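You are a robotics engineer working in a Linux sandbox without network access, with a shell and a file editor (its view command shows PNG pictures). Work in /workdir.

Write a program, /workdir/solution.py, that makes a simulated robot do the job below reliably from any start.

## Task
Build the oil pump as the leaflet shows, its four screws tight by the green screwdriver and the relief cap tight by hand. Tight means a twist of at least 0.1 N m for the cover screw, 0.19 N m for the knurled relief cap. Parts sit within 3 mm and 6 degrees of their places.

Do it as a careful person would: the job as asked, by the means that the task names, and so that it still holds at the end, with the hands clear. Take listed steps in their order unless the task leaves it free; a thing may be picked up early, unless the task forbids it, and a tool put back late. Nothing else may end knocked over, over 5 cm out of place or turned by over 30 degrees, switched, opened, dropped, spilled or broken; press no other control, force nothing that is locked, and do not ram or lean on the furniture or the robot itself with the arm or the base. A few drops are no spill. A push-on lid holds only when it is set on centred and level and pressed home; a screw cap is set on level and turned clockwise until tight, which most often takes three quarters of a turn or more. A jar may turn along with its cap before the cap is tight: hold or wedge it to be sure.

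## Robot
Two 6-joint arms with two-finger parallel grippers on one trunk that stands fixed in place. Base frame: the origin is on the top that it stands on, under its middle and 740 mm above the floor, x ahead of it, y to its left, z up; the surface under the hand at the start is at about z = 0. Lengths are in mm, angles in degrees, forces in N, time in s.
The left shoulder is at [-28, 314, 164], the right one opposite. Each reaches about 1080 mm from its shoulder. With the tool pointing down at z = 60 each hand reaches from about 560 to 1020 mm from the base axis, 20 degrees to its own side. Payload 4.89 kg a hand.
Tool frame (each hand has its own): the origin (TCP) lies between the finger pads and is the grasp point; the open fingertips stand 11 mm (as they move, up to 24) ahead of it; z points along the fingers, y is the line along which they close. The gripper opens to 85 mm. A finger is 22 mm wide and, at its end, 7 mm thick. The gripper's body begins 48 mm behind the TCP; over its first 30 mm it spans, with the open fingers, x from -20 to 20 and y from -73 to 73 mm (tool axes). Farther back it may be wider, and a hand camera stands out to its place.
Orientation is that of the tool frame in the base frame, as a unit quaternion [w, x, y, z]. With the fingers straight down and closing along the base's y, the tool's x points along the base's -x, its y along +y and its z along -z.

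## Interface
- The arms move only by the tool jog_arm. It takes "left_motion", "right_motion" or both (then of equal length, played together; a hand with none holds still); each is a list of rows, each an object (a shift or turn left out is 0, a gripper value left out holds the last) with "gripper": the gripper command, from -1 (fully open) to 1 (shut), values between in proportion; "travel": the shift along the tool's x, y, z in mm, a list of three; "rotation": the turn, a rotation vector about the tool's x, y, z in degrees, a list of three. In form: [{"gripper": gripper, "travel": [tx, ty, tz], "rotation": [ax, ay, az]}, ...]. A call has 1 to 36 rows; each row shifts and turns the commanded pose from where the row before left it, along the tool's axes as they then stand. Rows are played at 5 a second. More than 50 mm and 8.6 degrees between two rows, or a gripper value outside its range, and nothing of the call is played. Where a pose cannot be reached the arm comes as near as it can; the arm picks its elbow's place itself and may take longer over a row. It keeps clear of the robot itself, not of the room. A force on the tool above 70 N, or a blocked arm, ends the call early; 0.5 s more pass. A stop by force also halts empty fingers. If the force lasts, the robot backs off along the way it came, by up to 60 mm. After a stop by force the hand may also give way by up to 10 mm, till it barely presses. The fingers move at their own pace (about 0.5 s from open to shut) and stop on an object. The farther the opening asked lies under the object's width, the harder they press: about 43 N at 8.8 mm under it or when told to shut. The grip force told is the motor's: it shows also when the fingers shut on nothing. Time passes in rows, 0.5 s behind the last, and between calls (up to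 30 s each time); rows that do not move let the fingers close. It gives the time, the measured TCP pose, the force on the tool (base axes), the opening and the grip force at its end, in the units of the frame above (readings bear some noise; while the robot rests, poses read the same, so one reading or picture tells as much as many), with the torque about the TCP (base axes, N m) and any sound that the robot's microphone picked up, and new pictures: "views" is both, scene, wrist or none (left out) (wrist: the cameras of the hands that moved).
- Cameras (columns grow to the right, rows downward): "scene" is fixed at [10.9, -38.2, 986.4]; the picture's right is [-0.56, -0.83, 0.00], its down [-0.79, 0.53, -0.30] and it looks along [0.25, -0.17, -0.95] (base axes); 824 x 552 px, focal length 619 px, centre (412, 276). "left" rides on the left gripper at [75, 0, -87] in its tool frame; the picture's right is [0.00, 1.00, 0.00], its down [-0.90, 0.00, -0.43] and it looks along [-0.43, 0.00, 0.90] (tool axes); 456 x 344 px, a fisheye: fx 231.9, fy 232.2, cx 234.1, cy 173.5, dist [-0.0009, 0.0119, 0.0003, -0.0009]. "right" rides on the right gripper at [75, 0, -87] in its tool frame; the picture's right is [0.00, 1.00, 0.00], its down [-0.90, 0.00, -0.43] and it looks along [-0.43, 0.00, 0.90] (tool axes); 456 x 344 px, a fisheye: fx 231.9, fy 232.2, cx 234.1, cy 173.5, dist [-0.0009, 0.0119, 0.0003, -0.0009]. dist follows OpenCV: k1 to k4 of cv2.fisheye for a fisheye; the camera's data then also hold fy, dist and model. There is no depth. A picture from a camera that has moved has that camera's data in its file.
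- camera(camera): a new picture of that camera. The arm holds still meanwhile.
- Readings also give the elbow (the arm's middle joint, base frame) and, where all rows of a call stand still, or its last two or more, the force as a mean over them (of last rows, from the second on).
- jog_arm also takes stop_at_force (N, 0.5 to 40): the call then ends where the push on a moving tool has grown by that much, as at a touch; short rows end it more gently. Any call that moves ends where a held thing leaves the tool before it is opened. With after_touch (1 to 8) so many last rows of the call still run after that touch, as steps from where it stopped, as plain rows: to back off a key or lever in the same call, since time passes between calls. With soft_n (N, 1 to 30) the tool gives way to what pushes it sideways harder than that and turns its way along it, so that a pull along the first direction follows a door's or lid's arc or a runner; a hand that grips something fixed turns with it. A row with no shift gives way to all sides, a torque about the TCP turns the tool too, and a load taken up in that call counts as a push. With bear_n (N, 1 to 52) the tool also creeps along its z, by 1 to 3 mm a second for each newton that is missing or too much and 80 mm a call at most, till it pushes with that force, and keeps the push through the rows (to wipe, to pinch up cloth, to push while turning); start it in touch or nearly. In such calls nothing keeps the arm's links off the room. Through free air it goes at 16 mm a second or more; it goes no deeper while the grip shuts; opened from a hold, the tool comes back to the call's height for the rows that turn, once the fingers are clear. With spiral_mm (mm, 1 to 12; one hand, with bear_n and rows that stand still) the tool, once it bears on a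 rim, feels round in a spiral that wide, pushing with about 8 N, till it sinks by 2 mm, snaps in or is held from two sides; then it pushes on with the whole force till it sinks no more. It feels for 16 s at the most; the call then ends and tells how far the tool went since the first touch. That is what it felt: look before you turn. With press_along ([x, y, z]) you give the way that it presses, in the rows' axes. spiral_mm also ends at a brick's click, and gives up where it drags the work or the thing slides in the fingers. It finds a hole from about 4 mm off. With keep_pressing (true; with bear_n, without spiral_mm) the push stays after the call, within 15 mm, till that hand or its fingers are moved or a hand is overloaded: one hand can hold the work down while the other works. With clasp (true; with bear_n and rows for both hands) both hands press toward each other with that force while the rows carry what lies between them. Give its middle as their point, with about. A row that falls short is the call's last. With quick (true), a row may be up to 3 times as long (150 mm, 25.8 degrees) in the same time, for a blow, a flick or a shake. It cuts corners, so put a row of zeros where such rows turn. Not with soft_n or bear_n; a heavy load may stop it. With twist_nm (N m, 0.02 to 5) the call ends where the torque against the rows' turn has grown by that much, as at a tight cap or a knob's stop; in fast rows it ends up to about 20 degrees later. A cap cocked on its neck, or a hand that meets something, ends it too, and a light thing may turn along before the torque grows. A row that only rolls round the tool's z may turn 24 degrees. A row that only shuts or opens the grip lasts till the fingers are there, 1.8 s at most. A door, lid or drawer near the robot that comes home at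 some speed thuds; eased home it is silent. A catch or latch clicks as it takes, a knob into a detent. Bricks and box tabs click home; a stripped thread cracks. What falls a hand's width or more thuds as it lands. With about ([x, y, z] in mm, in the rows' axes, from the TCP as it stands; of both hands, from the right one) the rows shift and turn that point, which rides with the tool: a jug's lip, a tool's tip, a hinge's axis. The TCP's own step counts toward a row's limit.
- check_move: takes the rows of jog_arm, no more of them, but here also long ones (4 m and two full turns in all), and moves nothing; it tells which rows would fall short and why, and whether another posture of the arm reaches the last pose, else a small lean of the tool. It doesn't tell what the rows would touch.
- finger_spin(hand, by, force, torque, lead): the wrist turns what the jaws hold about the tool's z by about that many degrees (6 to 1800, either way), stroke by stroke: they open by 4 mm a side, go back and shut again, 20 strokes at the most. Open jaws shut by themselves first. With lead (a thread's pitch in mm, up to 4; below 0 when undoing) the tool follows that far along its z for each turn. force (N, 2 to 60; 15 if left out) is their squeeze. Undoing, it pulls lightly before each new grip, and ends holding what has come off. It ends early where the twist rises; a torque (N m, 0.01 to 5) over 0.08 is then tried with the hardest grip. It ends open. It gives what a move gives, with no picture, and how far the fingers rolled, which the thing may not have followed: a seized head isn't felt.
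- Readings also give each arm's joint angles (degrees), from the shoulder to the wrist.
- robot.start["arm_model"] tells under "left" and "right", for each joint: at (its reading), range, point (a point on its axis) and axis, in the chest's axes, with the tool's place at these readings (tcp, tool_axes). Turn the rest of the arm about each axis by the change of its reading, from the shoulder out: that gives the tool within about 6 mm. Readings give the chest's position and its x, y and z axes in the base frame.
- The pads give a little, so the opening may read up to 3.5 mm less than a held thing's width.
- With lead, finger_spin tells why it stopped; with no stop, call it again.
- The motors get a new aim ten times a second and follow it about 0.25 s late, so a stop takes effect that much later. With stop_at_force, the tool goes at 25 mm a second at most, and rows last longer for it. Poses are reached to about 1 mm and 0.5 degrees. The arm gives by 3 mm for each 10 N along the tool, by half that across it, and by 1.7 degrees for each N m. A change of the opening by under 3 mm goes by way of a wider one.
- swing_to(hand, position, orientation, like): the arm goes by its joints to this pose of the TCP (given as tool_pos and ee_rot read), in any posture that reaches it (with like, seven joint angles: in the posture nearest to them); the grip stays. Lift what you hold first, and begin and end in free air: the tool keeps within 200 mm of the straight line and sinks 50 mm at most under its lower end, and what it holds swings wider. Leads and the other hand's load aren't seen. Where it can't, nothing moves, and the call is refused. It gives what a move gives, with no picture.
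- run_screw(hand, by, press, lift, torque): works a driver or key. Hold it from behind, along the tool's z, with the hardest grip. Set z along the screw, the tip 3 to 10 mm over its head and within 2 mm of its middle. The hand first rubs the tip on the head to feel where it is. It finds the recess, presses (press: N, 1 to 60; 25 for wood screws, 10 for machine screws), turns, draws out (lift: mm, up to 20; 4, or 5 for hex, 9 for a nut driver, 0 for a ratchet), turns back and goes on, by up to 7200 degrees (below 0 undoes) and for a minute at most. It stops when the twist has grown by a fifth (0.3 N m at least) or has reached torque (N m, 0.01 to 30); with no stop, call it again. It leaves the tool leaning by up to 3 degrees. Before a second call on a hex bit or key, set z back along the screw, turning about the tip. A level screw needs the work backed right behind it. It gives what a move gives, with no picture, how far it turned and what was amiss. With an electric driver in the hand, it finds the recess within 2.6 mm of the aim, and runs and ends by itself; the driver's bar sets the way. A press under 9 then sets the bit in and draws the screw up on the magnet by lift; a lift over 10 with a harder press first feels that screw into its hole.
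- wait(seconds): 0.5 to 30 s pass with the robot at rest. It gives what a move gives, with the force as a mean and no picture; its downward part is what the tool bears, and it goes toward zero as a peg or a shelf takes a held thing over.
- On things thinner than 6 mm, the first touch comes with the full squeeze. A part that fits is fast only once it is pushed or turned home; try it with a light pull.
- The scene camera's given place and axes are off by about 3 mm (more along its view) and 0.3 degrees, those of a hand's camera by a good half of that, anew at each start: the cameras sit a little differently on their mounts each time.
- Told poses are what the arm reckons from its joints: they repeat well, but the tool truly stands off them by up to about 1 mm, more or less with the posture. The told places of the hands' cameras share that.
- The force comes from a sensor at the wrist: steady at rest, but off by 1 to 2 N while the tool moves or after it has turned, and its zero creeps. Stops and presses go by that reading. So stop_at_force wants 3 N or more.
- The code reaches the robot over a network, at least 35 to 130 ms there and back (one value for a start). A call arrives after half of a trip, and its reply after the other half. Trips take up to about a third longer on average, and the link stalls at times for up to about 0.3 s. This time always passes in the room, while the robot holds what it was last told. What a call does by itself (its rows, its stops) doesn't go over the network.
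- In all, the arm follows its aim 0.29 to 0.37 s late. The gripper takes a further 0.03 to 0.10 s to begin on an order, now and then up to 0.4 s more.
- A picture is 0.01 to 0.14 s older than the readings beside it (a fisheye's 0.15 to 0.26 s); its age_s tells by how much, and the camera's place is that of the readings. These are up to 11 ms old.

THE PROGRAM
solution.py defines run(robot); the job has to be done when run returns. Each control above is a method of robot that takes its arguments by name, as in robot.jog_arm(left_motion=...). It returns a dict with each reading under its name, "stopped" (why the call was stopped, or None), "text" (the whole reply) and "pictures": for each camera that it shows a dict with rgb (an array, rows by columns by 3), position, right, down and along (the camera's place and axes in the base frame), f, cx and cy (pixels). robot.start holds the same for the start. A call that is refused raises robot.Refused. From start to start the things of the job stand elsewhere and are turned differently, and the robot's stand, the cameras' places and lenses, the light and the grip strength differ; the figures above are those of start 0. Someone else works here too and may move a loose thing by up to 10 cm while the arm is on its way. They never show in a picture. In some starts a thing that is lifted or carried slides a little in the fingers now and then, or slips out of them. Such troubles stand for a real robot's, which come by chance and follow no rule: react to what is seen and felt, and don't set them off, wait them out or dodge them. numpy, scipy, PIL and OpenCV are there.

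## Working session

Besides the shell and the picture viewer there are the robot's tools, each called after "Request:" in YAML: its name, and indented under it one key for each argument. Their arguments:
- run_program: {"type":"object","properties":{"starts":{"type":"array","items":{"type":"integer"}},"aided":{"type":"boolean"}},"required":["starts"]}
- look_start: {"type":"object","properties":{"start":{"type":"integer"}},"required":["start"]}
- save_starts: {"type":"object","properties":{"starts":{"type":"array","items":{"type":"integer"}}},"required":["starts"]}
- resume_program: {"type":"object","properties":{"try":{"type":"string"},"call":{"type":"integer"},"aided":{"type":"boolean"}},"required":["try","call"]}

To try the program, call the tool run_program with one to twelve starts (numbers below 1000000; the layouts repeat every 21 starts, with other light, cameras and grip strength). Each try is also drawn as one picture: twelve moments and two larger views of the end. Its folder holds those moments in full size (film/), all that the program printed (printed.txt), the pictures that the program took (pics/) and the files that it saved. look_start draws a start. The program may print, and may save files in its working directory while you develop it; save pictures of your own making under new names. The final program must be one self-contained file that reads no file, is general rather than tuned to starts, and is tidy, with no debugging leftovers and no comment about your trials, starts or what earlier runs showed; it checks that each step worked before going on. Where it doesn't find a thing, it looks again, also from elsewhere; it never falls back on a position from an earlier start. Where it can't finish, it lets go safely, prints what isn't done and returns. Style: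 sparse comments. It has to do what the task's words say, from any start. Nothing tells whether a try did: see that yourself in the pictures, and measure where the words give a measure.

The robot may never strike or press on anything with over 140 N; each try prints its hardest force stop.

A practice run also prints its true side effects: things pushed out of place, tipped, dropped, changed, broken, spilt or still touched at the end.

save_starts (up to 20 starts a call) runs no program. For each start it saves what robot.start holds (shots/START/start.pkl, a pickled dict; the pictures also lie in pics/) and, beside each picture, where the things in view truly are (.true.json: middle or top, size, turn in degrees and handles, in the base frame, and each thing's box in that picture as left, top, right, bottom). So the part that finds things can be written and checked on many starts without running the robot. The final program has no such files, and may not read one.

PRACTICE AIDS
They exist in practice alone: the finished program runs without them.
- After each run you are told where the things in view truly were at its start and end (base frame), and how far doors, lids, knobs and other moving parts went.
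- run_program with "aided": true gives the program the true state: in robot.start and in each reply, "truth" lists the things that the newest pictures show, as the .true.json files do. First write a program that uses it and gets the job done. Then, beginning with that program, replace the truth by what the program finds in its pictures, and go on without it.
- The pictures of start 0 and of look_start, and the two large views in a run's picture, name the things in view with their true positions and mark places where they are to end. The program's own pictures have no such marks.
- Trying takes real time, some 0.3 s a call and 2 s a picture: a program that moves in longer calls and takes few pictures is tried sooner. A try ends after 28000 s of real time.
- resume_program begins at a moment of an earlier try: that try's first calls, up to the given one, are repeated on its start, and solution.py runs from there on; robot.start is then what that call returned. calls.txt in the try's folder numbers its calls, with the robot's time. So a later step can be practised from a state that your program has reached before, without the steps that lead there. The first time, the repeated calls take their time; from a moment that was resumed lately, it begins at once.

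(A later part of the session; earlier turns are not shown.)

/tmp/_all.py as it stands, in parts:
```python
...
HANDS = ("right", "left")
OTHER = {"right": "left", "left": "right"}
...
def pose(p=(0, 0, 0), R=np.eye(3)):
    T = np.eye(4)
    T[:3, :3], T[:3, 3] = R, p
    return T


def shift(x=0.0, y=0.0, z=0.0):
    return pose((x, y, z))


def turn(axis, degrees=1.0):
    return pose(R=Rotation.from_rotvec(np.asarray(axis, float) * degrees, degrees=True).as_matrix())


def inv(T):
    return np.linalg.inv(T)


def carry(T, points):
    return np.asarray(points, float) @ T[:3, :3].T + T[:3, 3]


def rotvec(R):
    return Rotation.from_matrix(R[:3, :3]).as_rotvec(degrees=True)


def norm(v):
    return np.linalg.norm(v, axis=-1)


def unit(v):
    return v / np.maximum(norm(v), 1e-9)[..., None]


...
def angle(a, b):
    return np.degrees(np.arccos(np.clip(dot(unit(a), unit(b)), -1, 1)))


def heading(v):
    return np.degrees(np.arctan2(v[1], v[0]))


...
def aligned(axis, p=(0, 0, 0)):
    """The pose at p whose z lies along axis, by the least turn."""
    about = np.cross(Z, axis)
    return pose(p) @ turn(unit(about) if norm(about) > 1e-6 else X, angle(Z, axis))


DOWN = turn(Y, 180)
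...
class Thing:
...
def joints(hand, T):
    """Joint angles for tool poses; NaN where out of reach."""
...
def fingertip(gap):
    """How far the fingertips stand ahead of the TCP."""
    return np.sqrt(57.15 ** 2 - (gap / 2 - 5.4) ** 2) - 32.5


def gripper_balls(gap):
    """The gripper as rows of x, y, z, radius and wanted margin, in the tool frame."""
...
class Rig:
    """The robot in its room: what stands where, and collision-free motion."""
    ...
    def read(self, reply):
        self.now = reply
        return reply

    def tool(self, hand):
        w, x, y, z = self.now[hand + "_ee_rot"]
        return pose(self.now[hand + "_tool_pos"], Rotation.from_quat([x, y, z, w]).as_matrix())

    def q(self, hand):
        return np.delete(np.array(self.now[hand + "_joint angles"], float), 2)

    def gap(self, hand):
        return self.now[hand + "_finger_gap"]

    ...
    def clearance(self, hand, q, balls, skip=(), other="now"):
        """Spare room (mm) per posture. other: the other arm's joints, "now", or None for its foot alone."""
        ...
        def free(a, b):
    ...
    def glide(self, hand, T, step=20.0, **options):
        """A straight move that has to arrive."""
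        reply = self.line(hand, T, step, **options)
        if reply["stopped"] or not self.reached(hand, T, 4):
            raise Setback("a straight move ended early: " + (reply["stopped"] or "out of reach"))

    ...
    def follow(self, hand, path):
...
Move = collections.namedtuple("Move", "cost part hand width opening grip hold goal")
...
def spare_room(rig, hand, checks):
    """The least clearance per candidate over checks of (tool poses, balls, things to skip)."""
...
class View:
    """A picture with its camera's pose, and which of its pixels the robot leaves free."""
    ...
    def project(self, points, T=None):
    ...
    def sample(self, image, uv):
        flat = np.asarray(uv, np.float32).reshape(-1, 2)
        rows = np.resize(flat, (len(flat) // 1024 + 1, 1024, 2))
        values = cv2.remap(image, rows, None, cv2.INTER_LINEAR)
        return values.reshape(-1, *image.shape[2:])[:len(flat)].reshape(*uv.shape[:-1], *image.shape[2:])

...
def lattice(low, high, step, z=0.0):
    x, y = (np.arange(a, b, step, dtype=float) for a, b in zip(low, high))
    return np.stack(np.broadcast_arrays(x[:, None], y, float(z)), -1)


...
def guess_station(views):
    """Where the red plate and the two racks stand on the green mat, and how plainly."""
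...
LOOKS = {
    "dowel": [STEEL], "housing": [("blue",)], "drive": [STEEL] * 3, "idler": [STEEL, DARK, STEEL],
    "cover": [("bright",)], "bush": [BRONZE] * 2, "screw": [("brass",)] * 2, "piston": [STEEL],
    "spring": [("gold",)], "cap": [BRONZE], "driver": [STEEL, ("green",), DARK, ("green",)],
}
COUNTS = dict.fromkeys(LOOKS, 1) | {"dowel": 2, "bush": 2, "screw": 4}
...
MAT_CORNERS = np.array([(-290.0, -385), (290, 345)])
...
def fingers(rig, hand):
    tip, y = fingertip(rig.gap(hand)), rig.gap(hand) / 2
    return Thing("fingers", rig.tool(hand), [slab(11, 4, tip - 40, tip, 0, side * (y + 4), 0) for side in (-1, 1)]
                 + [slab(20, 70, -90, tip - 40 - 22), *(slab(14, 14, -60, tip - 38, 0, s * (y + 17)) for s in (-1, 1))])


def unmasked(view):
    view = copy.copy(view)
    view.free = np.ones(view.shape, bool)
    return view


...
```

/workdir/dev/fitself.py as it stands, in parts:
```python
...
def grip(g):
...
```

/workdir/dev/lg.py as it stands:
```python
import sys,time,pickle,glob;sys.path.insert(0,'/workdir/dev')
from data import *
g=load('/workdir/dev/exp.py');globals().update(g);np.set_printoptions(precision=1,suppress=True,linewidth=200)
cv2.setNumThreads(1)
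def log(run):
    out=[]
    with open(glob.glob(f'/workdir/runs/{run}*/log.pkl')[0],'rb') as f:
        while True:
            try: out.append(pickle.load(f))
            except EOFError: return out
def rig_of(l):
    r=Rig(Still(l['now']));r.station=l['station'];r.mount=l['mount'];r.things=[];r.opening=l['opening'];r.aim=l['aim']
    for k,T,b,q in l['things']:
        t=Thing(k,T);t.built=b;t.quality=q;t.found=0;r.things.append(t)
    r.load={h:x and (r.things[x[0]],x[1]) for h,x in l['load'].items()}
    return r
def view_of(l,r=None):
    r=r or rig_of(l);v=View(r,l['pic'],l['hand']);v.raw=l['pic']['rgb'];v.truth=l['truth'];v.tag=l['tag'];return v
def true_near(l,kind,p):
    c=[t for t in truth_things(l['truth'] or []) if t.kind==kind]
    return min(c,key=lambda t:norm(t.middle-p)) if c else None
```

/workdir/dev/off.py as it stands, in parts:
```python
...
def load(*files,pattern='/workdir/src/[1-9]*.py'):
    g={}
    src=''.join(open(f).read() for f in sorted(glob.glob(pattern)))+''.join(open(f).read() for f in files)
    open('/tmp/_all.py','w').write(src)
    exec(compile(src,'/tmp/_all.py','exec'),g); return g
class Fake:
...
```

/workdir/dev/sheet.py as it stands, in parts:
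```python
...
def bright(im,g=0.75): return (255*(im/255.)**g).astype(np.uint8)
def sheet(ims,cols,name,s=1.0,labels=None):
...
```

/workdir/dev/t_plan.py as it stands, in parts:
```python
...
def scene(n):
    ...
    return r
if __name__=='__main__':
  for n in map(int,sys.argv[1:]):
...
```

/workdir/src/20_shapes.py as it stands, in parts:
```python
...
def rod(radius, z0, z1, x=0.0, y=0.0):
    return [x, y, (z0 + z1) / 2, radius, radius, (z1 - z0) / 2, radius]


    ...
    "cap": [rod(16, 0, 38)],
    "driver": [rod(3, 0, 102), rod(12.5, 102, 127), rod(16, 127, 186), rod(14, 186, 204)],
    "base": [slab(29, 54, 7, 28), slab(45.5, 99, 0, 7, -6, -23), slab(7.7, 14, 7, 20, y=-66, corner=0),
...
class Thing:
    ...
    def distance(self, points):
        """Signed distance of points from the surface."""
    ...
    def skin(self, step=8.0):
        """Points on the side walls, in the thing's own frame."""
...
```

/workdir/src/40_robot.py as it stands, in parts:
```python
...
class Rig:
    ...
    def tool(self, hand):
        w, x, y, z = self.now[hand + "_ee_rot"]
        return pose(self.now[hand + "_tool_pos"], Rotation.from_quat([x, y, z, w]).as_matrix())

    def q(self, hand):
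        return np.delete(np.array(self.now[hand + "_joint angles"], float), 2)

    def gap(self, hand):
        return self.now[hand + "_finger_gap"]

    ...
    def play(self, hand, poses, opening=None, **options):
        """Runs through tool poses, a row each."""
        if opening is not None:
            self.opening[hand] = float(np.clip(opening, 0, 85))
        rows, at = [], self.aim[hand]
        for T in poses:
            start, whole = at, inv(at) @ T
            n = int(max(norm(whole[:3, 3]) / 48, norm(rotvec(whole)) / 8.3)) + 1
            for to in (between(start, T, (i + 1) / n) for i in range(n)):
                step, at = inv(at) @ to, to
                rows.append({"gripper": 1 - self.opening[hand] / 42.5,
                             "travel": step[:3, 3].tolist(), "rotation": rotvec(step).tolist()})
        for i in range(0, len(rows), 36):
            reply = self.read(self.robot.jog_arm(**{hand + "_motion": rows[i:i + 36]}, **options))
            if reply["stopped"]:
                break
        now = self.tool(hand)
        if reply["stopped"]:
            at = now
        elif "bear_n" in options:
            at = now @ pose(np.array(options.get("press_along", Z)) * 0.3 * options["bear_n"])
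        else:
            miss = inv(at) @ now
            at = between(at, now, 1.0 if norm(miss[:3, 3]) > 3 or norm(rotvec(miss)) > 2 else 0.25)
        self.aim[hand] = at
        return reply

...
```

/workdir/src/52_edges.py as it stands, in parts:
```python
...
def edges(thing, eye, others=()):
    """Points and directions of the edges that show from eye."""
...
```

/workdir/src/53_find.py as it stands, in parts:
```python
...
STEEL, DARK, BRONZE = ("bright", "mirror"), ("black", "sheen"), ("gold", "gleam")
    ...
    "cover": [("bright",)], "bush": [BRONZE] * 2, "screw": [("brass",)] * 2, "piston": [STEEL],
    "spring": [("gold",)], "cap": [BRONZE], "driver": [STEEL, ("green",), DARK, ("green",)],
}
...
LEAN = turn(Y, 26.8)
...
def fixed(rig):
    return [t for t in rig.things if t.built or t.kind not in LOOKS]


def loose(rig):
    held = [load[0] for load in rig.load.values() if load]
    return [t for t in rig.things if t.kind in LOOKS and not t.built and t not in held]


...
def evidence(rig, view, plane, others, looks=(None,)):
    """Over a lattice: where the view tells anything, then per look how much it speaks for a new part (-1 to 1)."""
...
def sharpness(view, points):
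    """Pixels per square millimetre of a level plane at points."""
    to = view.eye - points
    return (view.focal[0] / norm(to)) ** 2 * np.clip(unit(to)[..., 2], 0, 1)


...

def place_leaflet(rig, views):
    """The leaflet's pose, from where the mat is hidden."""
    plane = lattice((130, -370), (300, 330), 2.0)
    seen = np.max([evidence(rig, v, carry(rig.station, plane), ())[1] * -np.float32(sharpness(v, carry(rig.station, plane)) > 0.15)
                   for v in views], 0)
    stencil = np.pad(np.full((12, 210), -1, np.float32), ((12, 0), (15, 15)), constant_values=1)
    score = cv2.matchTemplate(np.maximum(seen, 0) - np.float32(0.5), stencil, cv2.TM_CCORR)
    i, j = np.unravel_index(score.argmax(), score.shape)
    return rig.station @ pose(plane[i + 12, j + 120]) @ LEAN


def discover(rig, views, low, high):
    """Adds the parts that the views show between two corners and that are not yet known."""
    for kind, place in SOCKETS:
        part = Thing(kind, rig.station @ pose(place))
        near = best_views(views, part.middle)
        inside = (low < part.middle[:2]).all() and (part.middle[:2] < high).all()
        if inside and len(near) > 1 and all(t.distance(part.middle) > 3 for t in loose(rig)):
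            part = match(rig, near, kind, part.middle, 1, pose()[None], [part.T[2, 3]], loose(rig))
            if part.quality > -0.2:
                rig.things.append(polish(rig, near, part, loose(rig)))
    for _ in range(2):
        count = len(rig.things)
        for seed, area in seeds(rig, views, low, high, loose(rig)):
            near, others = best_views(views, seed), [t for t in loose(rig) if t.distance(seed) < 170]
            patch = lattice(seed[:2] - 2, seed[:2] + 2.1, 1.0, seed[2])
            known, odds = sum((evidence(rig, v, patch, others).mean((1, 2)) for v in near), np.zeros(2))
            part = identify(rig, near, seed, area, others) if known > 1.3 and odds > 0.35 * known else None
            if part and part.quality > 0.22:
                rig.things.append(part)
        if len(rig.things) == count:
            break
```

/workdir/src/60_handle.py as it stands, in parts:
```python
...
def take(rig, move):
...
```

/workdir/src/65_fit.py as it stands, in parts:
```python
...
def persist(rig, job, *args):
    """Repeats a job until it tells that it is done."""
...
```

```bash
cd /workdir && export OMP_NUM_THREADS=1 && cat > /tmp/m1.py <<'E'
import sys;sys.path.insert(0,'/workdir/dev')
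from t_plan import *
def side_grip(s,width,depth): return pose((depth-fingertip(width),0,s),np.column_stack([Z,-Y,X]))
G1=side_grip(170,33,10);G3=shift(z=166+fingertip(33))@DOWN
r=scene(13);r.things=[t for t in r.things if t.kind not in LOOKS]
res=[]
D=np.array([shift(x,y,z)@turn(Z,a) for x in range(200,481,40) for y in range(-350,201,50) for z in(90,130,170,210,250) for a in range(0,360,15)])
def room(h,Ps,gap): return spare_room(r,h,[(P,gripper_balls(gap),()) for P in Ps])
s1=room('right',[D@G1,D@G1@shift(z=-90)],60);k=s1>12;D=D[k];s1=s1[k];print(len(D))
for sg in(90,-90):
    G2=turn(Z,sg)@side_grip(114,25,8)@turn(Z,180)
    s2=room('left',[D@G2,D@G2@shift(z=-90),D@G2@shift(x=50,z=-60)],60)
    s3=np.array([room('right',[D@G3@turn(Z,a),D@G3@turn(Z,a)@shift(z=-80)],60) for a in(0,180)])
    for i in np.flatnonzero((s2>12)&(s3.max(0)>12)):
        ql=joints('left',np.array([D[i]@G2,D[i]@G2@shift(z=-90)]));a=(0,180)[s3[:,i].argmax()]
        qr=joints('right',np.array([D[i]@G1,D[i]@G1@shift(z=-90),D[i]@G3@turn(Z,a),D[i]@G3@turn(Z,a)@shift(z=-80)]))
        c=[r.clearance('right',qr,gripper_balls(60),(),q) for q in ql]
        res.append((sg,*D[i][:3,3],round(heading(D[i][:3,0])),a,round(s1[i]),round(s2[i]),round(s3[:,i].max()),np.round(c).astype(int).ravel().tolist(),ql[0].round(),qr[0].round(),qr[2].round()))
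print(len(res))
import collections
print(collections.Counter((x[0],x[3]) for x in res));print(sorted(collections.Counter((x[0],x[4]) for x in res).items()))
pickle.dump(res,open('/tmp/meet.pkl','wb'))
for z in(90,130,170,210,250):
    for x in sorted([x for x in res if x[3]==z],key=lambda x:-min(x[6:9])-min(x[9]))[:5]: print(*x)
E
python3 /tmp/m1.py
```

```text
783
93
Counter({(90, np.float64(250.0)): 39, (90, np.float64(210.0)): 30, (90, np.float64(170.0)): 18, (90, np.float64(130.0)): 6})
[((90, -165), 33), ((90, -150), 15), ((90, -135), 5), ((90, 180), 40)]
90 240.0 -300.0 130.0 180 180 18 15 44 [-10, -10, 22, 25, 15, 18, 51, 59] [ 53.  41. 109. 240.  53.   0.] [ -2.  11. 106.  27.  92.   0.] [ -5. -46. 121.  75.  90.  -5.]
90 240.0 -300.0 130.0 -165 180 29 13 44 [-10, -11, 12, 12, 15, 18, 30, 30] [ 60.  40. 111. 241.  75.   0.] [  7.  13. 104.  27.  98.   0.] [ -5. -46. 121.  75.  90. -20.]
90 240.0 -350.0 130.0 -165 180 26 19 39 [-15, -30, -21, -21, -8, -20, -12, -12] [ 63.  44. 102. 236.  78.   0.] [  0.  11. 107.  28. 105.   0.] [-23. -51. 122.  71.  90. -38.]
90 240.0 -350.0 130.0 180 180 18 21 39 [-13, -31, -10, -10, 15, 2, 10, 10] [ 56.  45. 100. 235.  56.   0.] [ -9.  10. 108.  28.  99.   0.] [-23. -51. 122.  71.  90. -23.]
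90 200.0 -300.0 130.0 180 180 50 13 37 [-19, -34, -6, -6, 15, 16, 27, 27] [ 57.  40. 111. 241.  57.   0.] [ -2.   6. 112.  28.  92.   0.] [ -6. -53. 122.  69.  90.  -6.]
90 280.0 -300.0 170.0 180 180 26 22 51 [-10, 1, 22, 69, 15, 26, 51, 69] [ 49.  38. 106. 234.  49.   0.] [-2. 14. 96. 20. 92.  0.] [ -4. -39. 113.  74.  90.  -4.]
90 280.0 -350.0 170.0 180 180 26 27 48 [-10, -17, 22, 54, 15, 16, 51, 67] [ 53.  42.  97. 229.  53.   0.] [-8. 13. 98. 21. 98.  0.] [-18. -42. 114.  72.  90. -18.]
90 280.0 -300.0 170.0 -165 180 26 19 51 [-10, -4, 22, 69, 15, 22, 51, 69] [ 56.  36. 109. 235.  71.   0.] [ 6. 16. 94. 20. 99.  0.] [ -4. -39. 113.  74.  90. -19.]
90 320.0 -350.0 170.0 180 180 19 26 54 [-10, 1, 22, 66, 15, 19, 51, 66] [ 50.  43.  94. 227.  50.   0.] [-7. 18. 91. 19. 97.  0.] [-15. -36. 112.  76.  90. -15.]
90 320.0 -300.0 170.0 180 180 19 21 57 [-10, 6, 22, 69, 15, 19, 51, 69] [ 46.  39. 102. 232.  46.   0.] [-2. 19. 89. 19. 92.  0.] [ -3. -33. 111.  78.  90.  -3.]
90 280.0 -300.0 210.0 180 180 36 24 53 [-10, -12, 22, 69, 15, 34, 51, 69] [ 49.  34. 105. 229.  49.   0.] [-2. 13. 92. 15. 92.  0.] [ -4. -37. 106.  69.  90.  -4.]
90 240.0 -250.0 210.0 180 180 50 21 53 [-10, -3, 22, 69, 15, 47, 51, 69] [ 49.  28. 116. 234.  49.   0.] [ 5.  9. 96. 15. 85.  0.] [ 11. -37. 106.  69.  90.  11.]
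90 320.0 -250.0 210.0 -165 180 21 22 62 [-10, -2, 22, 69, 15, 21, 51, 69] [ 49.  29. 114. 233.  64.   0.] [11. 22. 80. 11. 94.  0.] [  8. -28. 103.  75.  90.  -7.]
90 280.0 -250.0 210.0 -165 180 32 20 57 [-10, -3, 22, 69, 15, 32, 51, 69] [ 53.  28. 116. 234.  68.   0.] [12. 17. 86. 13. 93.  0.] [  9. -33. 105.  72.  90.  -6.]
90 320.0 -300.0 210.0 180 180 20 21 59 [-10, 3, 22, 69, 15, 20, 51, 69] [ 46.  35. 102. 227.  46.   0.] [-2. 18. 85. 13. 92.  0.] [ -3. -31. 104.  73.  90.  -3.]
90 280.0 -200.0 250.0 -165 180 39 23 58 [-10, 1, 22, 69, 15, 39, 51, 69] [ 48.  18. 123. 231.  63.   0.] [17. 19. 77.  7. 88.  0.] [ 19. -26.  96.  70.  90.   4.]
90 240.0 -250.0 250.0 180 180 46 22 55 [-10, -10, 22, 69, 15, 46, 51, 69] [ 49.  23. 115. 228.  49.   0.] [ 5.  8. 91.  9. 85.  0.] [ 11. -35.  99.  64.  90.  11.]
90 240.0 -200.0 250.0 -165 180 43 22 39 [-10, -2, 22, 52, 15, 43, 39, 52] [ 53.  16. 125. 232.  68.   0.] [19. 15. 83.  8. 86.  0.] [ 23. -30.  98.  68.  90.   8.]
90 240.0 -150.0 250.0 -150 180 35 20 27 [-10, -3, 22, 43, 15, 35, 27, 43] [ 59.  12. 131. 234.  89.   0.] [31. 22. 74.  6. 89.  0.] [ 32. -24.  95.  71.  90.   2.]
90 280.0 -150.0 250.0 -165 180 38 20 48 [-10, 6, 22, 63, 15, 38, 48, 63] [ 42.  13. 130. 233.  57.   0.] [22. 23. 72.  5. 83.  0.] [ 28. -21.  93.  72.  90.  13.]
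```

```bash
cd /workdir && export OMP_NUM_THREADS=1 && cat > /tmp/m2.py <<'E'
import sys;sys.path.insert(0,'/workdir/dev')
from lg import *
P=pickle.load(open('/workdir/runs/018_start13/pics.pkl','rb'))
sheet([bright(p['rgb']) for p in P],3,'a',0.95,[p['hand']+' '+p['tag'] for p in P])
E
python3 /tmp/m2.py
```

```text
(no output)
```

View /workdir/v/a.png

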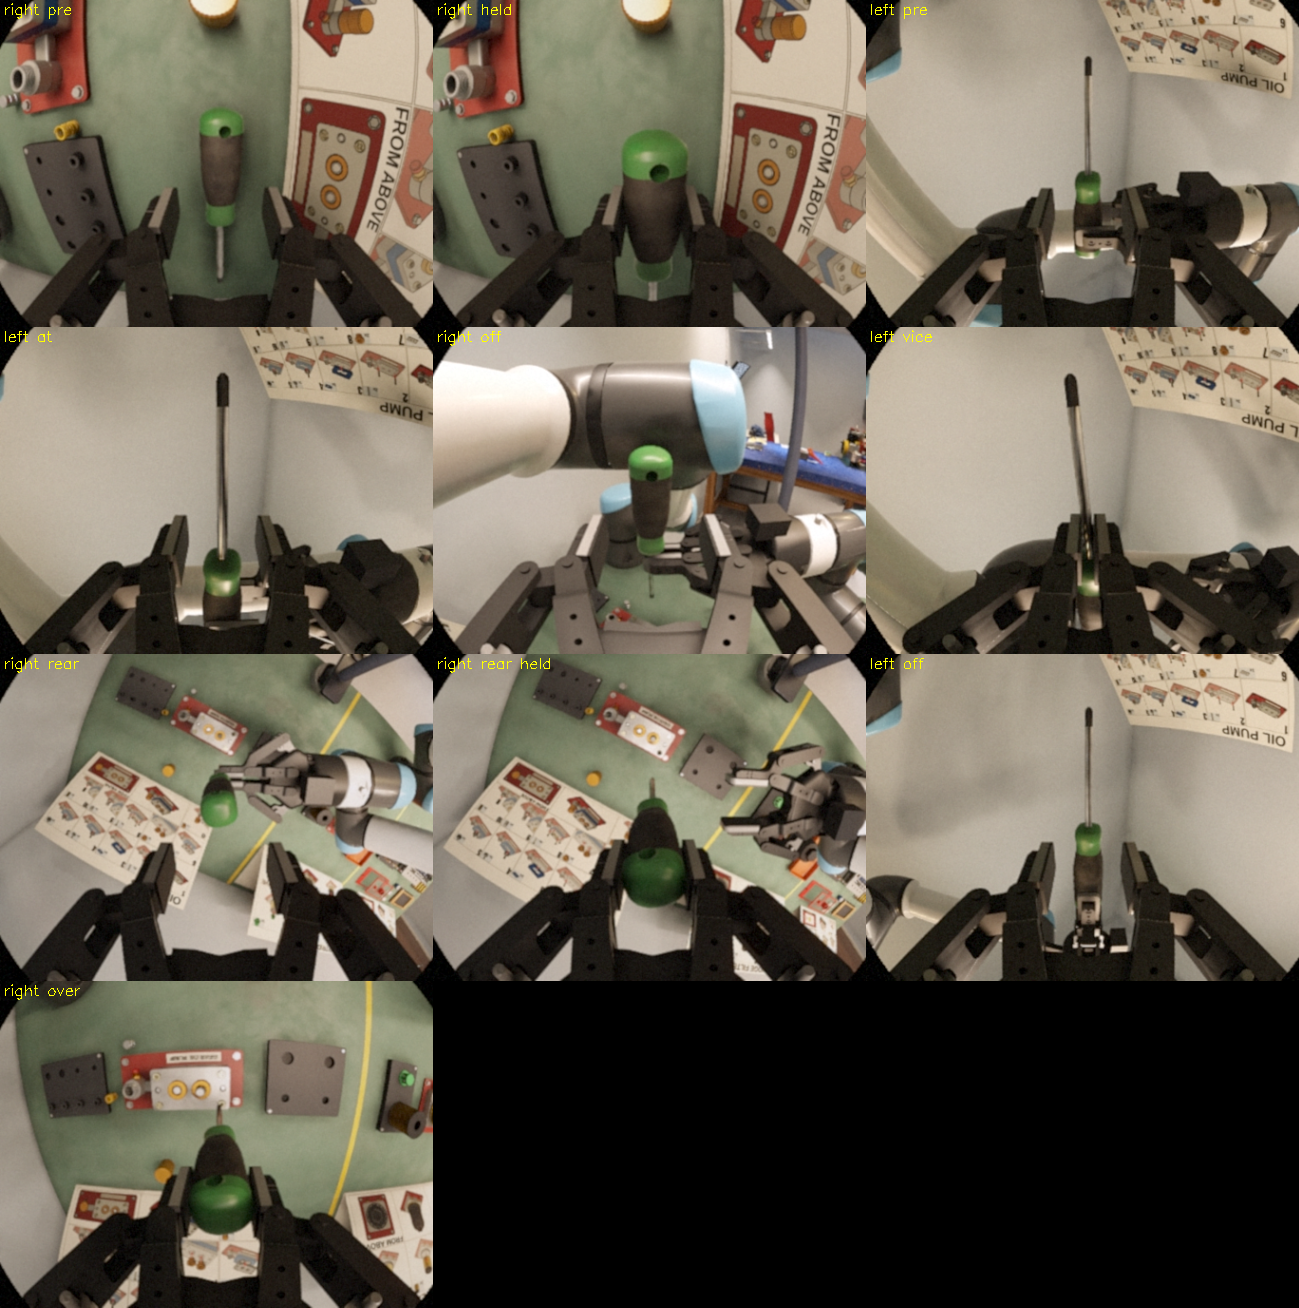

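```bash
cd /workdir && export OMP_NUM_THREADS=1 && cat >> src/52_edges.py <<'E'


def support(thing, view, moves, others=()):
    """How plainly the view shows the thing's edges after each of the moves."""
    points, directions = edges(thing, view.eye, others)
    turns = moves[:, :3, :3].transpose(0, 2, 1)
    points = points @ turns + moves[:, None, :3, 3]
    uv = view.project(points)
    along = view.project(points + 0.1 * directions @ turns) - uv
    weight = np.minimum(norm(along) / 0.1, 2) * view.sample(view.free.view(np.uint8), uv)
    contrasts = []
    for step in (1.3 * unit(along[..., ::-1] * [1, -1]), 1.3 * unit(along)):
        a, b = (view.sample(view.rgb, uv + s * step).astype(np.float32) for s in (-1, 1))
        change = norm((a - b) / ((a + b) / 2 + 25))
        contrasts.append(change / (change + 0.2))
    return ((contrasts[0] - contrasts[1]) * weight).sum(1) / (weight.sum(1) + 10)
E
cat > /tmp/s1.py <<'E'
import sys;sys.path.insert(0,'/workdir/dev')
from lg import *
np.set_printoptions(precision=2)
for run in sys.argv[1:]:
  for l in log(run):
    if l['tag']!='hover': continue
    r=rig_of(l);h=l['hand']
    if not r.load[h]: continue
    p,held=r.load[h];p.T=r.tool(h)@held;v=unmasked(view_of(l,r));t=true_near(l,p.kind,p.middle)
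    zs=np.arange(-10,6.1,1);T=r.tool(h);piv=pose(carry(T,[0,0,fingertip(r.gap(h))-6]),T[:3,:3])
    cand=[(z,x,a) for z in zs for x in(-1,0,1) for a in(-9,-6,-3,0,3,6,9)]
    M=np.array([shift(z=z)@piv@shift(x=x)@turn(Y,a)@inv(piv) for z,x,a in cand])
    s=support(p,v,M,[fingers(r,h)]).reshape(len(zs),3,7)
    print(p.kind.ljust(8),t and (t.middle-p.middle).round(1),'best',np.array(cand[s.argmax()]),'%.2f'%s.max(),(100*s[:,:,3].max(1)).astype(int))
E
python3 /tmp/s1.py 026_start3 026_start8
```

```text
dowel    [ 0.5 -0.5  0.5] best [ 1.  1. -3.] 0.23 [ 5  7  9 12 11 11 11 15 18 18 17 16 17 17 19 19 19]
dowel    [-0.1 -0.3  0.8] best [ 5. -1.  9.] 0.17 [ 6  7  6  7  8  6  6 11 13 13 13 13 14 12 14 14 15]
housing  [-0.   0.1  0.7] best [-2. -1.  0.] 0.45 [ 7 10 15 19 22 27 31 40 45 44 44 40 32 26 21 18 14]
drive    [-0.3  0.3 -0. ] best [-1. -1.  0.] 0.14 [ 6  4  3  3  4 10 10 10 12 13 12 11 10  9  9  7  6]
idler    [-0.1  0.4 -0.1] best [ 1. -1. -6.] 0.14 [ 6  5  5  5  6  6  6 10 11 12 11 11 12 13 13 12 12]
cover    [-0.3 -0.7 -3.8] best [-5.  0.  0.] 0.50 [21 26 33 39 45 49 48 44 40 30 24 19 15 11 10  7  5]
bush     [ 0.1 -0.3 -0.5] best [-2. -1. -6.] 0.26 [10 11 10  9 10 12 15 21 24 23 23 22 21 16 16 14 13]
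bush     [0.4 0.2 0.5] best [-1. -1. -3.] 0.22 [ 9  9  8  8  7 10 12 16 20 21 20 19 19 15 13 11  9]
screw    [ 0.  -0.6 -0.3] best [1. 0. 0.] 0.18 [11 11  9  8  6  8 10 14 16 17 17 18 17 17 16 15 16]
screw    [-0.8  0.1  1.4] best [4. 0. 3.] 0.25 [11 11  9 10  9  9 11 15 17 17 19 18 21 21 23 21 23]
screw    [-0.  -0.3 -0.3] best [-2. -1. -3.] 0.12 [-4 -4  0  0  0  0  1  7 10  9  9  9  7  5  6  4  4]
screw    [ 0.9 -1.   0.1] best [ 5. -1.  6.] 0.16 [10 11 12 13 12 12 13 12 15 12 11 10 11 10 11 10  9]
piston   [ 0.2 -0.9  0.2] best [ 1.  1. -6.] 0.20 [ 3  3  4  4  3  2  2  7 10 15 16 16 16 18 16 11 10]
spring   [-0.1  0.7 -0.6] best [1. 0. 3.] 0.21 [ 6  8  5  4  6 14 15 16 16 17 16 16 16 16 14 13 11]
cap      [-1.  -0.   0.2] best [-3. -1. -3.] 0.27 [ 5  6  7 15 21 23 22 21 20 18 12 14 12 12 11 11 10]
dowel    [ 0.5  0.  -0. ] best [ 2.  1. -3.] 0.21 [14 13  9 11 12 11 11 14 15 15 17 18 17 16 18 18 17]
dowel    [ 0.5 -0.2 -0.1] best [6. 1. 3.] 0.17 [ 4  5  6  8  8  9  9  8  9 14 13 13 14 13 16 14 13]
housing  [0.1 0.2 0.7] best [-1. -1.  0.] 0.37 [ 4  4  5  9 14 17 20 25 33 37 36 34 30 22 19 18 17]
drive    [ 0.1  0.3 -0.1] best [ 0.  1. -3.] 0.12 [ 4  3  4  5  7 10 11 12 11 12 10  9  9 10 10 10 10]
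idler    [ 0.3 -0.3 -1.5] best [-5.  0.  0.] 0.13 [ 6  8  9 12 12 13 13 12  8  7  6  2  1  4  4  5  5]
idler    [-0.2  0.1  0.1] best [ 1.  1. -6.] 0.14 [ 1  0  1  2  5  8 12 13 11 10 10  9  8  8  8  8  5]
cover    [-0.3  0.2  0.4] best [0. 0. 0.] 0.47 [ 7  8 11 14 17 19 22 30 37 43 47 43 40 29 21 19 17]
bush     [ 0.1 -1.5  0.1] best [ 1.  0. -3.] 0.36 [13 14 14 14 13 10 14 21 30 34 32 34 33 32 25 23 20]
```

```bash
cd /workdir && export OMP_NUM_THREADS=1 && cp -r src /tmp/src_bak1 && python3 - <<'E'
import re
def sub(f,a,b,n=1):
    s=open(f).read(); assert s.count(a)>=1,(f,a); open(f,'w').write(s.replace(a,b) if n==0 else s.replace(a,b,n))
# shapes
sub('src/20_shapes.py','"driver": [rod(3, 0, 102), rod(12.5, 102, 127), rod(16, 127, 186), rod(14, 186, 204)],',
 '"driver": [rod(3, 0, 13), rod(3, 13, 102), rod(12.5, 102, 127), rod(16, 127, 186), rod(14, 186, 204)],')
sub('src/53_find.py','"driver": [STEEL, ("green",), DARK, ("green",)],','"driver": [DARK, STEEL, ("green",), DARK, ("green",)],')
# leaflet with yaw
s=open('src/53_find.py').read()
a=s.index('def place_leaflet');b=s.index('def discover')
s=s[:a]+'''def place_leaflet(rig, views):
    """The leaflet's pose, from where the mat is hidden."""
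    stencil = np.pad(np.full((12, 210), -1, np.float32), ((12, 0), (15, 15)), constant_values=1)
    plane = carry(rig.station, lattice((130, -370), (300, 330), 2.0))
    seen = np.max([-evidence(rig, v, plane, ())[1] * (sharpness(v, plane) > 0.15) for v in views], 0)
    options = []
    for yaw in range(-10, 11):
        turned = cv2.warpAffine(stencil, cv2.getRotationMatrix2D((119.5, 11.5), yaw, 1) + [[0, 0, 0], [0, 0, 22]], (240, 68))
        score = cv2.matchTemplate(np.pad(np.maximum(seen, 0) - np.float32(0.5), ((22, 22), (0, 0))), turned, cv2.TM_CCORR)
        i, j = np.unravel_index(score.argmax(), score.shape)
        options.append((score[i, j], pose(plane[i + 12, j + 120]) @ turn(Z, yaw) @ LEAN))
    return max(options, key=lambda option: option[0])[1]


def sunken(rig, part):
    """Whether the part would lie partly inside something fixed."""
    return min(t.distance(carry(part.T, part.skin(4))).min() for t in fixed(rig)) < -2.5


'''+s[b:]
s=s.replace('''            if part and part.quality > 0.22:''','''            if part and part.quality > 0.22 and not sunken(rig, part):''')
open('src/53_find.py','w').write(s)
E
cat > /tmp/g4.py <<'E'
import sys;sys.path.insert(0,'/workdir/dev')
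from lg import *
for run in('026_start8','026_start3'):
    L=log(run);l=L[39 if run[-1]=='8' else 35];r=rig_of(l)
    lf=[t for t in r.things if t.kind=='leaflet'][0];lf.T=r.station@shift(185,-25)@LEAN
    V=[view_of(x,None) for x in L[8:39] if x['tag'].startswith(('run','surv','<')) or 'survey' in x['tag']]
    print(len(V))
    for v in V: v.T=v.told@r.mount[v.hand]
    t0=time.time();lf.T=place_leaflet(r,V);print(carry(inv(r.station),lf.T[:3,3]),heading(lf.T[:3,1])-90,time.time()-t0)
    for v in V: v.backdrop=None
    st=loose(r);r.things=[t for t in r.things if t not in st]
    discover(r,V,*(MAT_CORNERS+r.station[:2,3]))
    print([(t.kind,carry(inv(r.station),t.middle).round().tolist(),int(angle(t.axis,Z)),round(float(t.quality),2)) for t in loose(r)])
for n in range(20):
    f=Fake(n);r=Rig(f);P=f.start['pictures'];s,pl=guess_station([View(r,P[k],k if k in HANDS else None) for k in P]);print(n,s[:2,3],int(pl),end='; ')
E
python3 /tmp/g4.py
```

```text
31
[214. -48.   0.] 4.0 3.8761062622070312
[('dowel', [-40.0, -173.0, 25.0], 0, 0.38), ('dowel', [-40.0, -211.0, 25.0], 0, 0.08), ('cover', [112.0, 44.0, 6.0], 0, 0.85), ('driver', [153.0, -214.0, 14.0], 86, 0.65), ('cap', [155.0, -48.0, 19.0], 0, 0.78), ('housing', [108.0, 182.0, 9.0], 0, 0.84), ('bush', [-166.0, -45.0, 10.0], 0, 0.77), ('idler', [82.0, -103.0, 18.0], 90, 0.66), ('drive', [223.0, 275.0, 33.0], 0, 0.54), ('bush', [145.0, 311.0, 10.0], 0, 0.64), ('spring', [-65.0, -21.0, 13.0], 0, 0.71), ('piston', [-131.0, -236.0, 11.0], 0, 0.85), ('screw', [59.0, -350.0, 20.0], 0, 0.85), ('screw', [-90.0, -185.0, 20.0], 0, 0.85), ('screw', [101.0, -199.0, 20.0], 0, 0.73), ('screw', [68.0, -144.0, 20.0], 0, 0.75)]
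27
[224.  16.   0.] -1.0 3.1347174644470215
[('dowel', [-40.0, -172.0, 25.0], 0, 0.38), ('dowel', [-40.0, -210.0, 25.0], 0, 0.38), ('driver', [154.0, -249.0, 15.0], 86, 0.61), ('cover', [154.0, 35.0, 6.0], 0, 0.84), ('cap', [150.0, -73.0, 19.0], 0, 0.79), ('housing', [133.0, 209.0, 9.0], 0, 0.82), ('bush', [-167.0, -66.0, 10.0], 0, 0.78), ('idler', [83.0, -83.0, 26.0], 0, 0.32), ('bush', [-171.0, -10.0, 10.0], 0, 0.8), ('drive', [-201.0, 127.0, 34.0], 0, 0.6), ('spring', [-103.0, -77.0, 13.0], 0, 0.63), ('piston', [41.0, -347.0, 11.0], 0, 0.84), ('screw', [69.0, -221.0, 20.0], 0, 0.7), ('screw', [82.0, -284.0, 20.0], 0, 0.8), ('screw', [88.0, -158.0, 20.0], 0, 0.61), ('screw', [-108.0, -33.0, 20.0], 0, 0.63)]
0 [ 300. -184.] 9802; 1 [ 300. -188.] 7520; 2 [ 300. -492.] 4637; 3 [ 300. -192.] 9438; 4 [ 300. -484.] 5305; 5 [ 300. -492.] 5807; 6 [ 300. -188.] 10243; 7 [ 300. -184.] 9359; 8 [ 296. -584.] 4898; 9 [ 296. -192.] 10797; 10 [ 300. -188.] 8704; 11 [ 300. -188.] 9846; 12 [ 300. -388.] 3053; 13 [ 300. -188.] 7588; 14 [ 248. -588.] 5922; 15 [ 300. -188.] 7595; 16 [ 252. -488.] 6437; 17 [ 300. -492.] 3853; 18 [ 244. -440.] 4056; 19 [ 300. -184.] 7183; 
```

```bash
cd /workdir && export OMP_NUM_THREADS=1 && python3 - <<'E'
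def sub(f,a,b):
    s=open(f).read(); assert s.count(a)==1,(f,a,s.count(a)); open(f,'w').write(s.replace(a,b))
f='src/70_driver.py'
sub(f,'''    for roll in (45, 135, -45, -135)[::1]:
        rig.follow("right", [rig.q("right"), np.r_[joints("right", start)[0][:5], roll]])
''','''    for roll in (-135, -45, 45, 135):
        rig.glide("right", start @ turn(Z, roll))
''')
sub(f,'''            was = driver.T
            take(rig, Move(0, driver, "right", 33, opening, HANDLE_GRIP, rolls[cost.argmin()], was))
            if rig.driver_home is None:
                rig.driver_home = aligned(was[:3, 2], was[:3, 3]) @ turn(Z, heading(inv(aligned(was[:3, 2]))[:3, :3] @ -Z))
            return
    detour = plan_clearing(rig, driver, ())
''','''            try:
                return take(rig, Move(0, driver, "right", 33, opening, HANDLE_GRIP, rolls[cost.argmin()], None))
            finally:
                if rig.load["right"] and rig.driver_home is None:
                    rig.driver_home = driver.T
    detour = plan_clearing(rig, driver)
''')
sub('src/60_handle.py','def plan_laying(rig, part, skip=()):','def plan_laying(rig, part):')
sub('src/60_handle.py','def plan_clearing(rig, part, goals):','def plan_clearing(rig, part):')
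sub('src/65_fit.py','plan_clearing(rig, p, goals)','plan_clearing(rig, p)')
E
cat > dev/log.py <<'E'


import pickle,time,sys,traceback,zlib
np.set_printoptions(precision=1,suppress=True,linewidth=220)
NAMES={'dowel pin':'dowel','gear housing':'housing','long-shafted drive gear':'drive','black idler gear':'idler','pump cover':'cover','bronze bush':'bush','relief piston':'piston','relief spring':'spring','cover screw':'screw','knurled relief cap':'cap','green cross screwdriver':'driver'}
LOG=[];T00=time.time();RIG=[]
def state(rig):
    return dict(now={k:v for k,v in rig.now.items() if k not in('pictures','truth')},station=rig.station,mount=dict(rig.mount),opening=dict(rig.opening),aim=dict(rig.aim),
      things=[(t.kind,t.T.copy(),t.built,getattr(t,'quality',0)) for t in rig.things],home=rig.driver_home,call=NC[0],
      load={h:l and (rig.things.index(l[0]) if l[0] in rig.things else -1,l[1].copy()) for h,l in rig.load.items()})
def snap(rig,hand):
    rig.read(rig.robot.wait(seconds=0.5)); o=rig.robot.camera(camera=hand); p=o['pictures'][hand]; rig.truth=o.get('truth')
    tag=sys._getframe(1).f_code.co_name
    if tag=='look': tag='/'.join(f.name for f in traceback.extract_stack()[-6:-3] if not f.name.startswith(('<','w')))
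    with open('log.pkl','ab') as f: pickle.dump(dict(pic=p,hand=hand,truth=rig.truth,tag=tag,**state(rig)),f)
    LOG.append(tag)
    return View(rig,p,hand)
def true_of(rig,kind,near):
    c=[t for t in (getattr(rig,'truth',None) or []) if NAMES.get(t['name'])==kind]
    if not c: return 'unseen'
    t=min(c,key=lambda t:norm(t['centre']-near)); return 'true-belief %s tilt %s'%(t['centre']-near,t['tilt'])
def note(rig,*a):
    with open('trace.txt','a') as f: print('[%d p%d c%d]'%(rig.now['time'],len(LOG),NC[0]),*a,file=f)
_print=print
def print(*a,**k):
    if RIG and not k: note(RIG[0],'!!',*a); a=('[%d]'%RIG[0].now['time'],)+tuple(str(x)[:110] for x in a)
    _print(*a,**k)
NC=[0]
def traced(name,after=None,before=None):
    f=globals()[name]
    def w(*a,**k):
        if before: before(*a,**k)
        r=f(*a,**k)
        if after: after(r,*a,**k)
        return r
    globals()[name]=w
def count_calls(robot):
    for n in('jog_arm','camera','wait','run_screw','finger_spin','swing_to','check_move'):
        def mk(f):
            def g(*a,**k): NC[0]+=1; return f(*a,**k)
            return g
        setattr(robot,n,mk(getattr(robot,n)))
_init=Rig.__init__
def _i(self,robot):
    if hasattr(robot,'jog_arm'): count_calls(robot)
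    _init(self,robot); RIG[:]=[self]
Rig.__init__=_i
def extra(rig):
    out=[l for l in rig.now['text'].split('\n') if not l.startswith(('left','right','chest','time','stops so','head pan'))]
    return '; '.join(re.sub(r'stopped in row (\d+) \(\w+ hand\)',r'row \1',l).split('; the commanded')[0].replace('the force on the tool changed by as much as was asked','touch') for l in out)
def rel(rig,p): return carry(inv(rig.station),p)
def load_at(rig,h): return rel(rig,(rig.tool(h)@rig.load[h][1])[:3,3]) if rig.load[h] else 'tool %s'%rel(rig,rig.tool(h)[:3,3])
def held6(rig,h,g):
    o=g@rig.load[h][1]; return o[:3,3],rotvec(o)
def held_off(rig,h):
    if not rig.load[h]: return ''
    return min((held6(rig,h,g) for g in(HANDLE_GRIP,COLLAR_GRIP,REAR_GRIP)),key=lambda o:norm(o[0]))
traced('take',before=lambda rig,m:note(rig,'TAKE',m.part.kind,rel(rig,m.part.middle),'tilt %d'%angle(m.part.axis,Z),m.hand,'cost %.1f w%d/%d pitch %d'%(m.cost,m.width,m.opening,angle(m.grip[:3,2],-Z)),'to',m.goal is not None and rel(rig,m.goal[:3,3]),m.goal is not None and int(angle(m.goal[:3,2],Z))))
traced('still_there',lambda r,rig,v,p:note(rig,'  there',r,true_of(rig,p.kind,p.middle)))
traced('grasp',lambda r,rig,h,p,g,w:note(rig,'  gap',rig.gap(h),'off',(rig.load[h][1]@g)[:3,3]))
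traced('hover',lambda r,rig,h,g:note(rig,'  hover',rig.load[h][0].kind,'gap',rig.gap(h),true_of(rig,rig.load[h][0].kind,rig.load[h][0].middle)))
traced('sight_station',lambda r,rig,v:note(rig,'  station',(inv(rig.station)@r)[:3,3]))
traced('sink',lambda r,rig,h,T,*a,**k:(r or rig.load[h] and a[0]<1.3) and note(rig,'  sink',load_at(rig,h),extra(rig)))
traced('bear',lambda r,rig,h,*a,**k:note(rig,'  bear',a,k,load_at(rig,h),extra(rig)))
traced('stands_proud',lambda r,rig,p,*a:note(rig,'  proud',p.kind,'%.1f'%r))
traced('install',lambda r,rig,s:r and note(rig,'DONE',s.kind))
traced('search',lambda r,rig,p,reach:note(rig,'searched',rel(rig,p),reach,[(t.kind,rel(rig,t.middle).round().tolist(),int(angle(t.axis,Z)),round(float(t.quality),2)) for t in loose(rig) if t.found==rig.now['time']]))
traced('survey',lambda r,rig:note(rig,'survey',rig.station[:3,3],'extra',dict(collections.Counter(t.kind for t in rig.things if t.kind in COUNTS)-collections.Counter(COUNTS)),'missing',dict(collections.Counter(COUNTS)-collections.Counter(t.kind for t in rig.things)),'real %d'%(time.time()-T00)))
traced('sight_driver',lambda r,rig,h:note(rig,'  sighted by',h,held_off(rig,OTHER[h]),true_of(rig,'driver',rig.load[OTHER[h]][0].middle)))
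traced('hand_over',lambda r,rig,h,*a:note(rig,'HANDED to',h,held_off(rig,h),rig.gap(h)))
traced('gauge_tip',lambda r,rig:note(rig,'GAUGED',held_off(rig,'right')))
traced('screwing_pose',lambda r,rig,tip:note(rig,'SCREW',rel(rig,tip),'lean %.1f'%angle(r[:3,2],-Z),joints('right',r)[0]))
traced('return_driver',lambda r,rig:note(rig,'RETURNED',r))
traced('tighten_cap',lambda r,rig:note(rig,'CAP',r))
_work=Rig.work
def _w(self,h,reply):
    _work(self,h,reply); note(self,'  work',load_at(self,h),'lean %.1f q6 %d gap %.1f'%(angle(self.tool(h)[:3,2],-Z),self.q(h)[5],self.gap(h)),extra(self)); return reply
Rig.work=_w
_follow=Rig.follow
def _f(self,h,path):
    ok=_follow(self,h,path)
    if not ok: note(self,'BALKED',h,extra(self),self.q(h),np.round(path[-1]),self.q(OTHER[h]))
    return ok
Rig.follow=_f
_run=run
def run(robot):
    try: _run(robot)
    except Exception: _print(traceback.format_exc()[-900:])
    note(RIG[0],'END real %d'%(time.time()-T00))
E
cat > dev/dry.py <<'E'
"""kinematic dry run: no vision, no contact"""
import sys,os;sys.path.insert(0,'/workdir/dev')
from t_plan import *
import t_plan
class Dry:
    class Refused(Exception): pass
    def __init__(s,start):
        s.start=start;s.now={k:v for k,v in start.items() if k not in('pictures','truth')};s.now['stopped']=None;s.now['text']='';s.width={h:0 for h in HANDS}
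        r=Rig(s);s.T={h:r.tool(h) for h in HANDS};s.calls=0
    def reply(s,dt=0.5):
        s.now=dict(s.now);s.now['time']+=dt;s.calls+=1;return s.now
    def jog_arm(s,left_motion=None,right_motion=None,**k):
        h,rows=('left',left_motion) if left_motion else('right',right_motion)
        s.now=dict(s.now);s.now['stopped']=None
        for row in rows:
            T=s.T[h]@pose(row['travel'])@turn(row['rotation']);q=joints(h,T)[0]
            if not np.isfinite(q).all(): print('UNREACHABLE',h,T[:3,3],s.now[h+'_joint angles']);break
            s.T[h]=T;s.now[h+'_joint angles']=list(np.insert(q,2,0))
        x,y,z,w=Rotation.from_matrix(s.T[h][:3,:3]).as_quat();s.now[h+'_ee_rot']=[w,x,y,z];s.now[h+'_tool_pos']=list(s.T[h][:3,3])
        s.now[h+'_finger_gap']=max((1-rows[-1]['gripper'])*42.5,s.width[h] if rows[-1]['gripper']>.99 else 0)
        return s.reply(.5+.2*len(rows))
    def run_screw(s,**k): return dict(s.reply(),stopped='the twist has grown',text='turned: 1900')
    def finger_spin(s,**k): return dict(s.reply(),stopped='the twist has grown',text='fingers rolled: 1000')
G=g
def dry(n,edit=None,which=lambda name:True):
    r0=scene(n);rob=Dry(r0.robot.start);r=Rig(rob);r.station=r0.station;r.things=r0.things
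    for t in r.things: t.quality=.7;t.found=0
    if edit: edit(r)
    og=G['grasp']
    def gr(rig,h,p,grip,w): rob.width[h]=w;og(rig,h,p,grip,w)
    ot=G['take'];out=[]
    def tk(rig,m):
        if m.cost>3 : out.append('%s(%d) %s c%.1f w%d p%d->%d'%(m.part.kind,angle(m.part.axis,Z),m.hand[0],m.cost,m.width,angle(m.grip[:3,2],-Z),angle(m.goal[:3,2],Z)))
        ot(rig,m)
    osp=G['stands_proud'];osc=G['screwing_pose']
    def sp(rig,part,*a):
        v=osp(rig,part,*a)
        if v==0: out.append('nofeel '+part.kind)
        return 0
    def sc(rig,tip):
        T=osc(rig,tip)
        if angle(T[:3,2],-Z)>.5: out.append('lean %.1f'%angle(T[:3,2],-Z))
        return T
    def rec(rig,part,*a): pass
    patch=dict(grasp=gr,take=tk,stands_proud=sp,screwing_pose=sc,snap=lambda rig,h:None,still_there=lambda *a:True,fit_edges=lambda *a,**k:None,unmasked=lambda v:v,support=lambda t,v,m,o:np.zeros(len(m)),recover=rec,survey=lambda rig:None)
    old={k:G[k] for k in patch};G.update(patch);t0=time.time()
    try:
        for name,act in steps()[1:]:
            if not which(name): continue
            if name.startswith('fit') and not any(t.kind==name.split()[2] for t in loose(r)):
                s=act.__defaults__[0];t=Thing(s.kind,r.station@shift(s.x,s.y,s.z));t.built=True;r.things.append(t);continue
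            if not persist(r,act,4): out.append('FAILED '+name)
        persist(r,stand_down,2)
    finally: G.update(old)
    print(n,'cpu %d sim %d calls %d'%(time.time()-t0,r.now['time'],rob.calls),out,flush=True)
    return r
if __name__=='__main__':
    for n in map(int,sys.argv[1:]): dry(n)
E
(timeout 550 python3 dev/dry.py 13 16 18 > /tmp/o1.txt 2>&1 &) ; timeout 550 python3 dev/dry.py 14 12 0 2>&1 | tail -30; sleep 5; cat /tmp/o1.txt | tail -30
```

```text
14 cpu 17 sim 672 calls 431 ['nofeel dowel', 'housing(0) r c3.1 w58 p11->0', 'drive(107) r c18.3 w37 p85->89', 'drive(90) r c6.1 w12 p59->0', 'screw(0) r c3.2 w11 p12->0', 'nofeel screw']
setback: no free way
setback: no free way
setback: the idler cannot be reached
setback: no free way
setback: no free way
setback: no free way
setback: no free way
setback: the piston cannot be reached
setback: the piston cannot be reached
setback: the piston cannot be reached
setback: the piston cannot be reached
12 cpu 44 sim 626 calls 390 ['screw(0) l c4.4 w11 p24->0', 'screw(0) l c6.4 w11 p23->0', 'screw(0) r c7.8 w11 p47->0', 'FAILED fit the idler at (0, -16)', 'bush(0) l c3.6 w25 p0->0', 'bush(0) l c5.6 w25 p0->0', 'bush(0) l c8.7 w25 p0->0', 'FAILED fit the bush at (0, -16)', 'screw(0) r c4.6 w11 p24->0', 'FAILED fit the piston at (0, -92)']
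setback: no free way
setback: no free way
setback: no free way
setback: no free way
setback: no free way
setback: no free way
setback: no free way
setback: no free way
0 cpu 47 sim 717 calls 439 ['drive(76) r c14.4 w37 p59->0', 'screw(0) r c3.8 w11 p12->0', 'piston(90) l c13.7 w14 p85->89', 'piston(90) l c21.7 w14 p85->89', 'piston(90) l c29.7 w14 p85->89', 'piston(90) l c37.7 w14 p85->89', 'FAILED fit the piston at (0, -92)', 'spring(0) l c3.2 w13 p0->0', 'spring(0) l c5.4 w13 p0->0', 'spring(0) r c7.4 w13 p35->0']
setback: the driver cannot be reached
setback: the driver cannot be reached
setback: the driver cannot be reached
setback: the driver cannot be reached
setback: the driver cannot be reached
setback: the driver cannot be reached
setback: the driver cannot be reached
setback: the driver cannot be reached
setback: the driver cannot be reached
setback: the driver cannot be reached
setback: the driver cannot be reached
setback: the driver cannot be reached
setback: the driver cannot be reached
setback: the driver cannot be reached
setback: the driver cannot be reached
setback: the driver cannot be reached
setback: the driver cannot be reached
setback: the driver cannot be reached
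setback: the driver cannot be reached
setback: the driver cannot be reached
13 cpu 19 sim 519 calls 338 ['screw(0) r c3.4 w11 p12->0', 'screw(0) r c4.5 w11 p24->0', 'FAILED tighten the screw at (20, 43)', 'FAILED tighten the screw at (-20, -43)', 'FAILED tighten the screw at (-20, 43)', 'FAILED tighten the screw at (20, -43)', 'FAILED put the screwdriver back']
setback: no free way
setback: no free way
setback: no free way
16 cpu 60 sim 767 calls 452 ['FAILED fit the dowel at (0, 45)', 'nofeel dowel', 'nofeel housing', 'drive(68) l c13.3 w12 p72->89', 'drive(68) l c21.3 w12 p72->89', 'drive(68) l c24.3 w37 p85->89', 'drive(89) r c20.5 w37 p72->0', 'FAILED fit the drive at (0, 16)', 'nofeel idler', 'cover(0) r c4.7 w58 p12->0', 'nofeel cover', 'bush(0) r c4.6 w25 p23->0', 'nofeel bush', 'bush(0) r c6.0 w25 p35->0', 'nofeel bush', 'screw(0) r c3.1 w11 p11->0', 'screw(0) r c3.3 w11 p11->0', 'nofeel screw', 'screw(0) r c3.4 w11 p12->0', 'lean 1.5']
```

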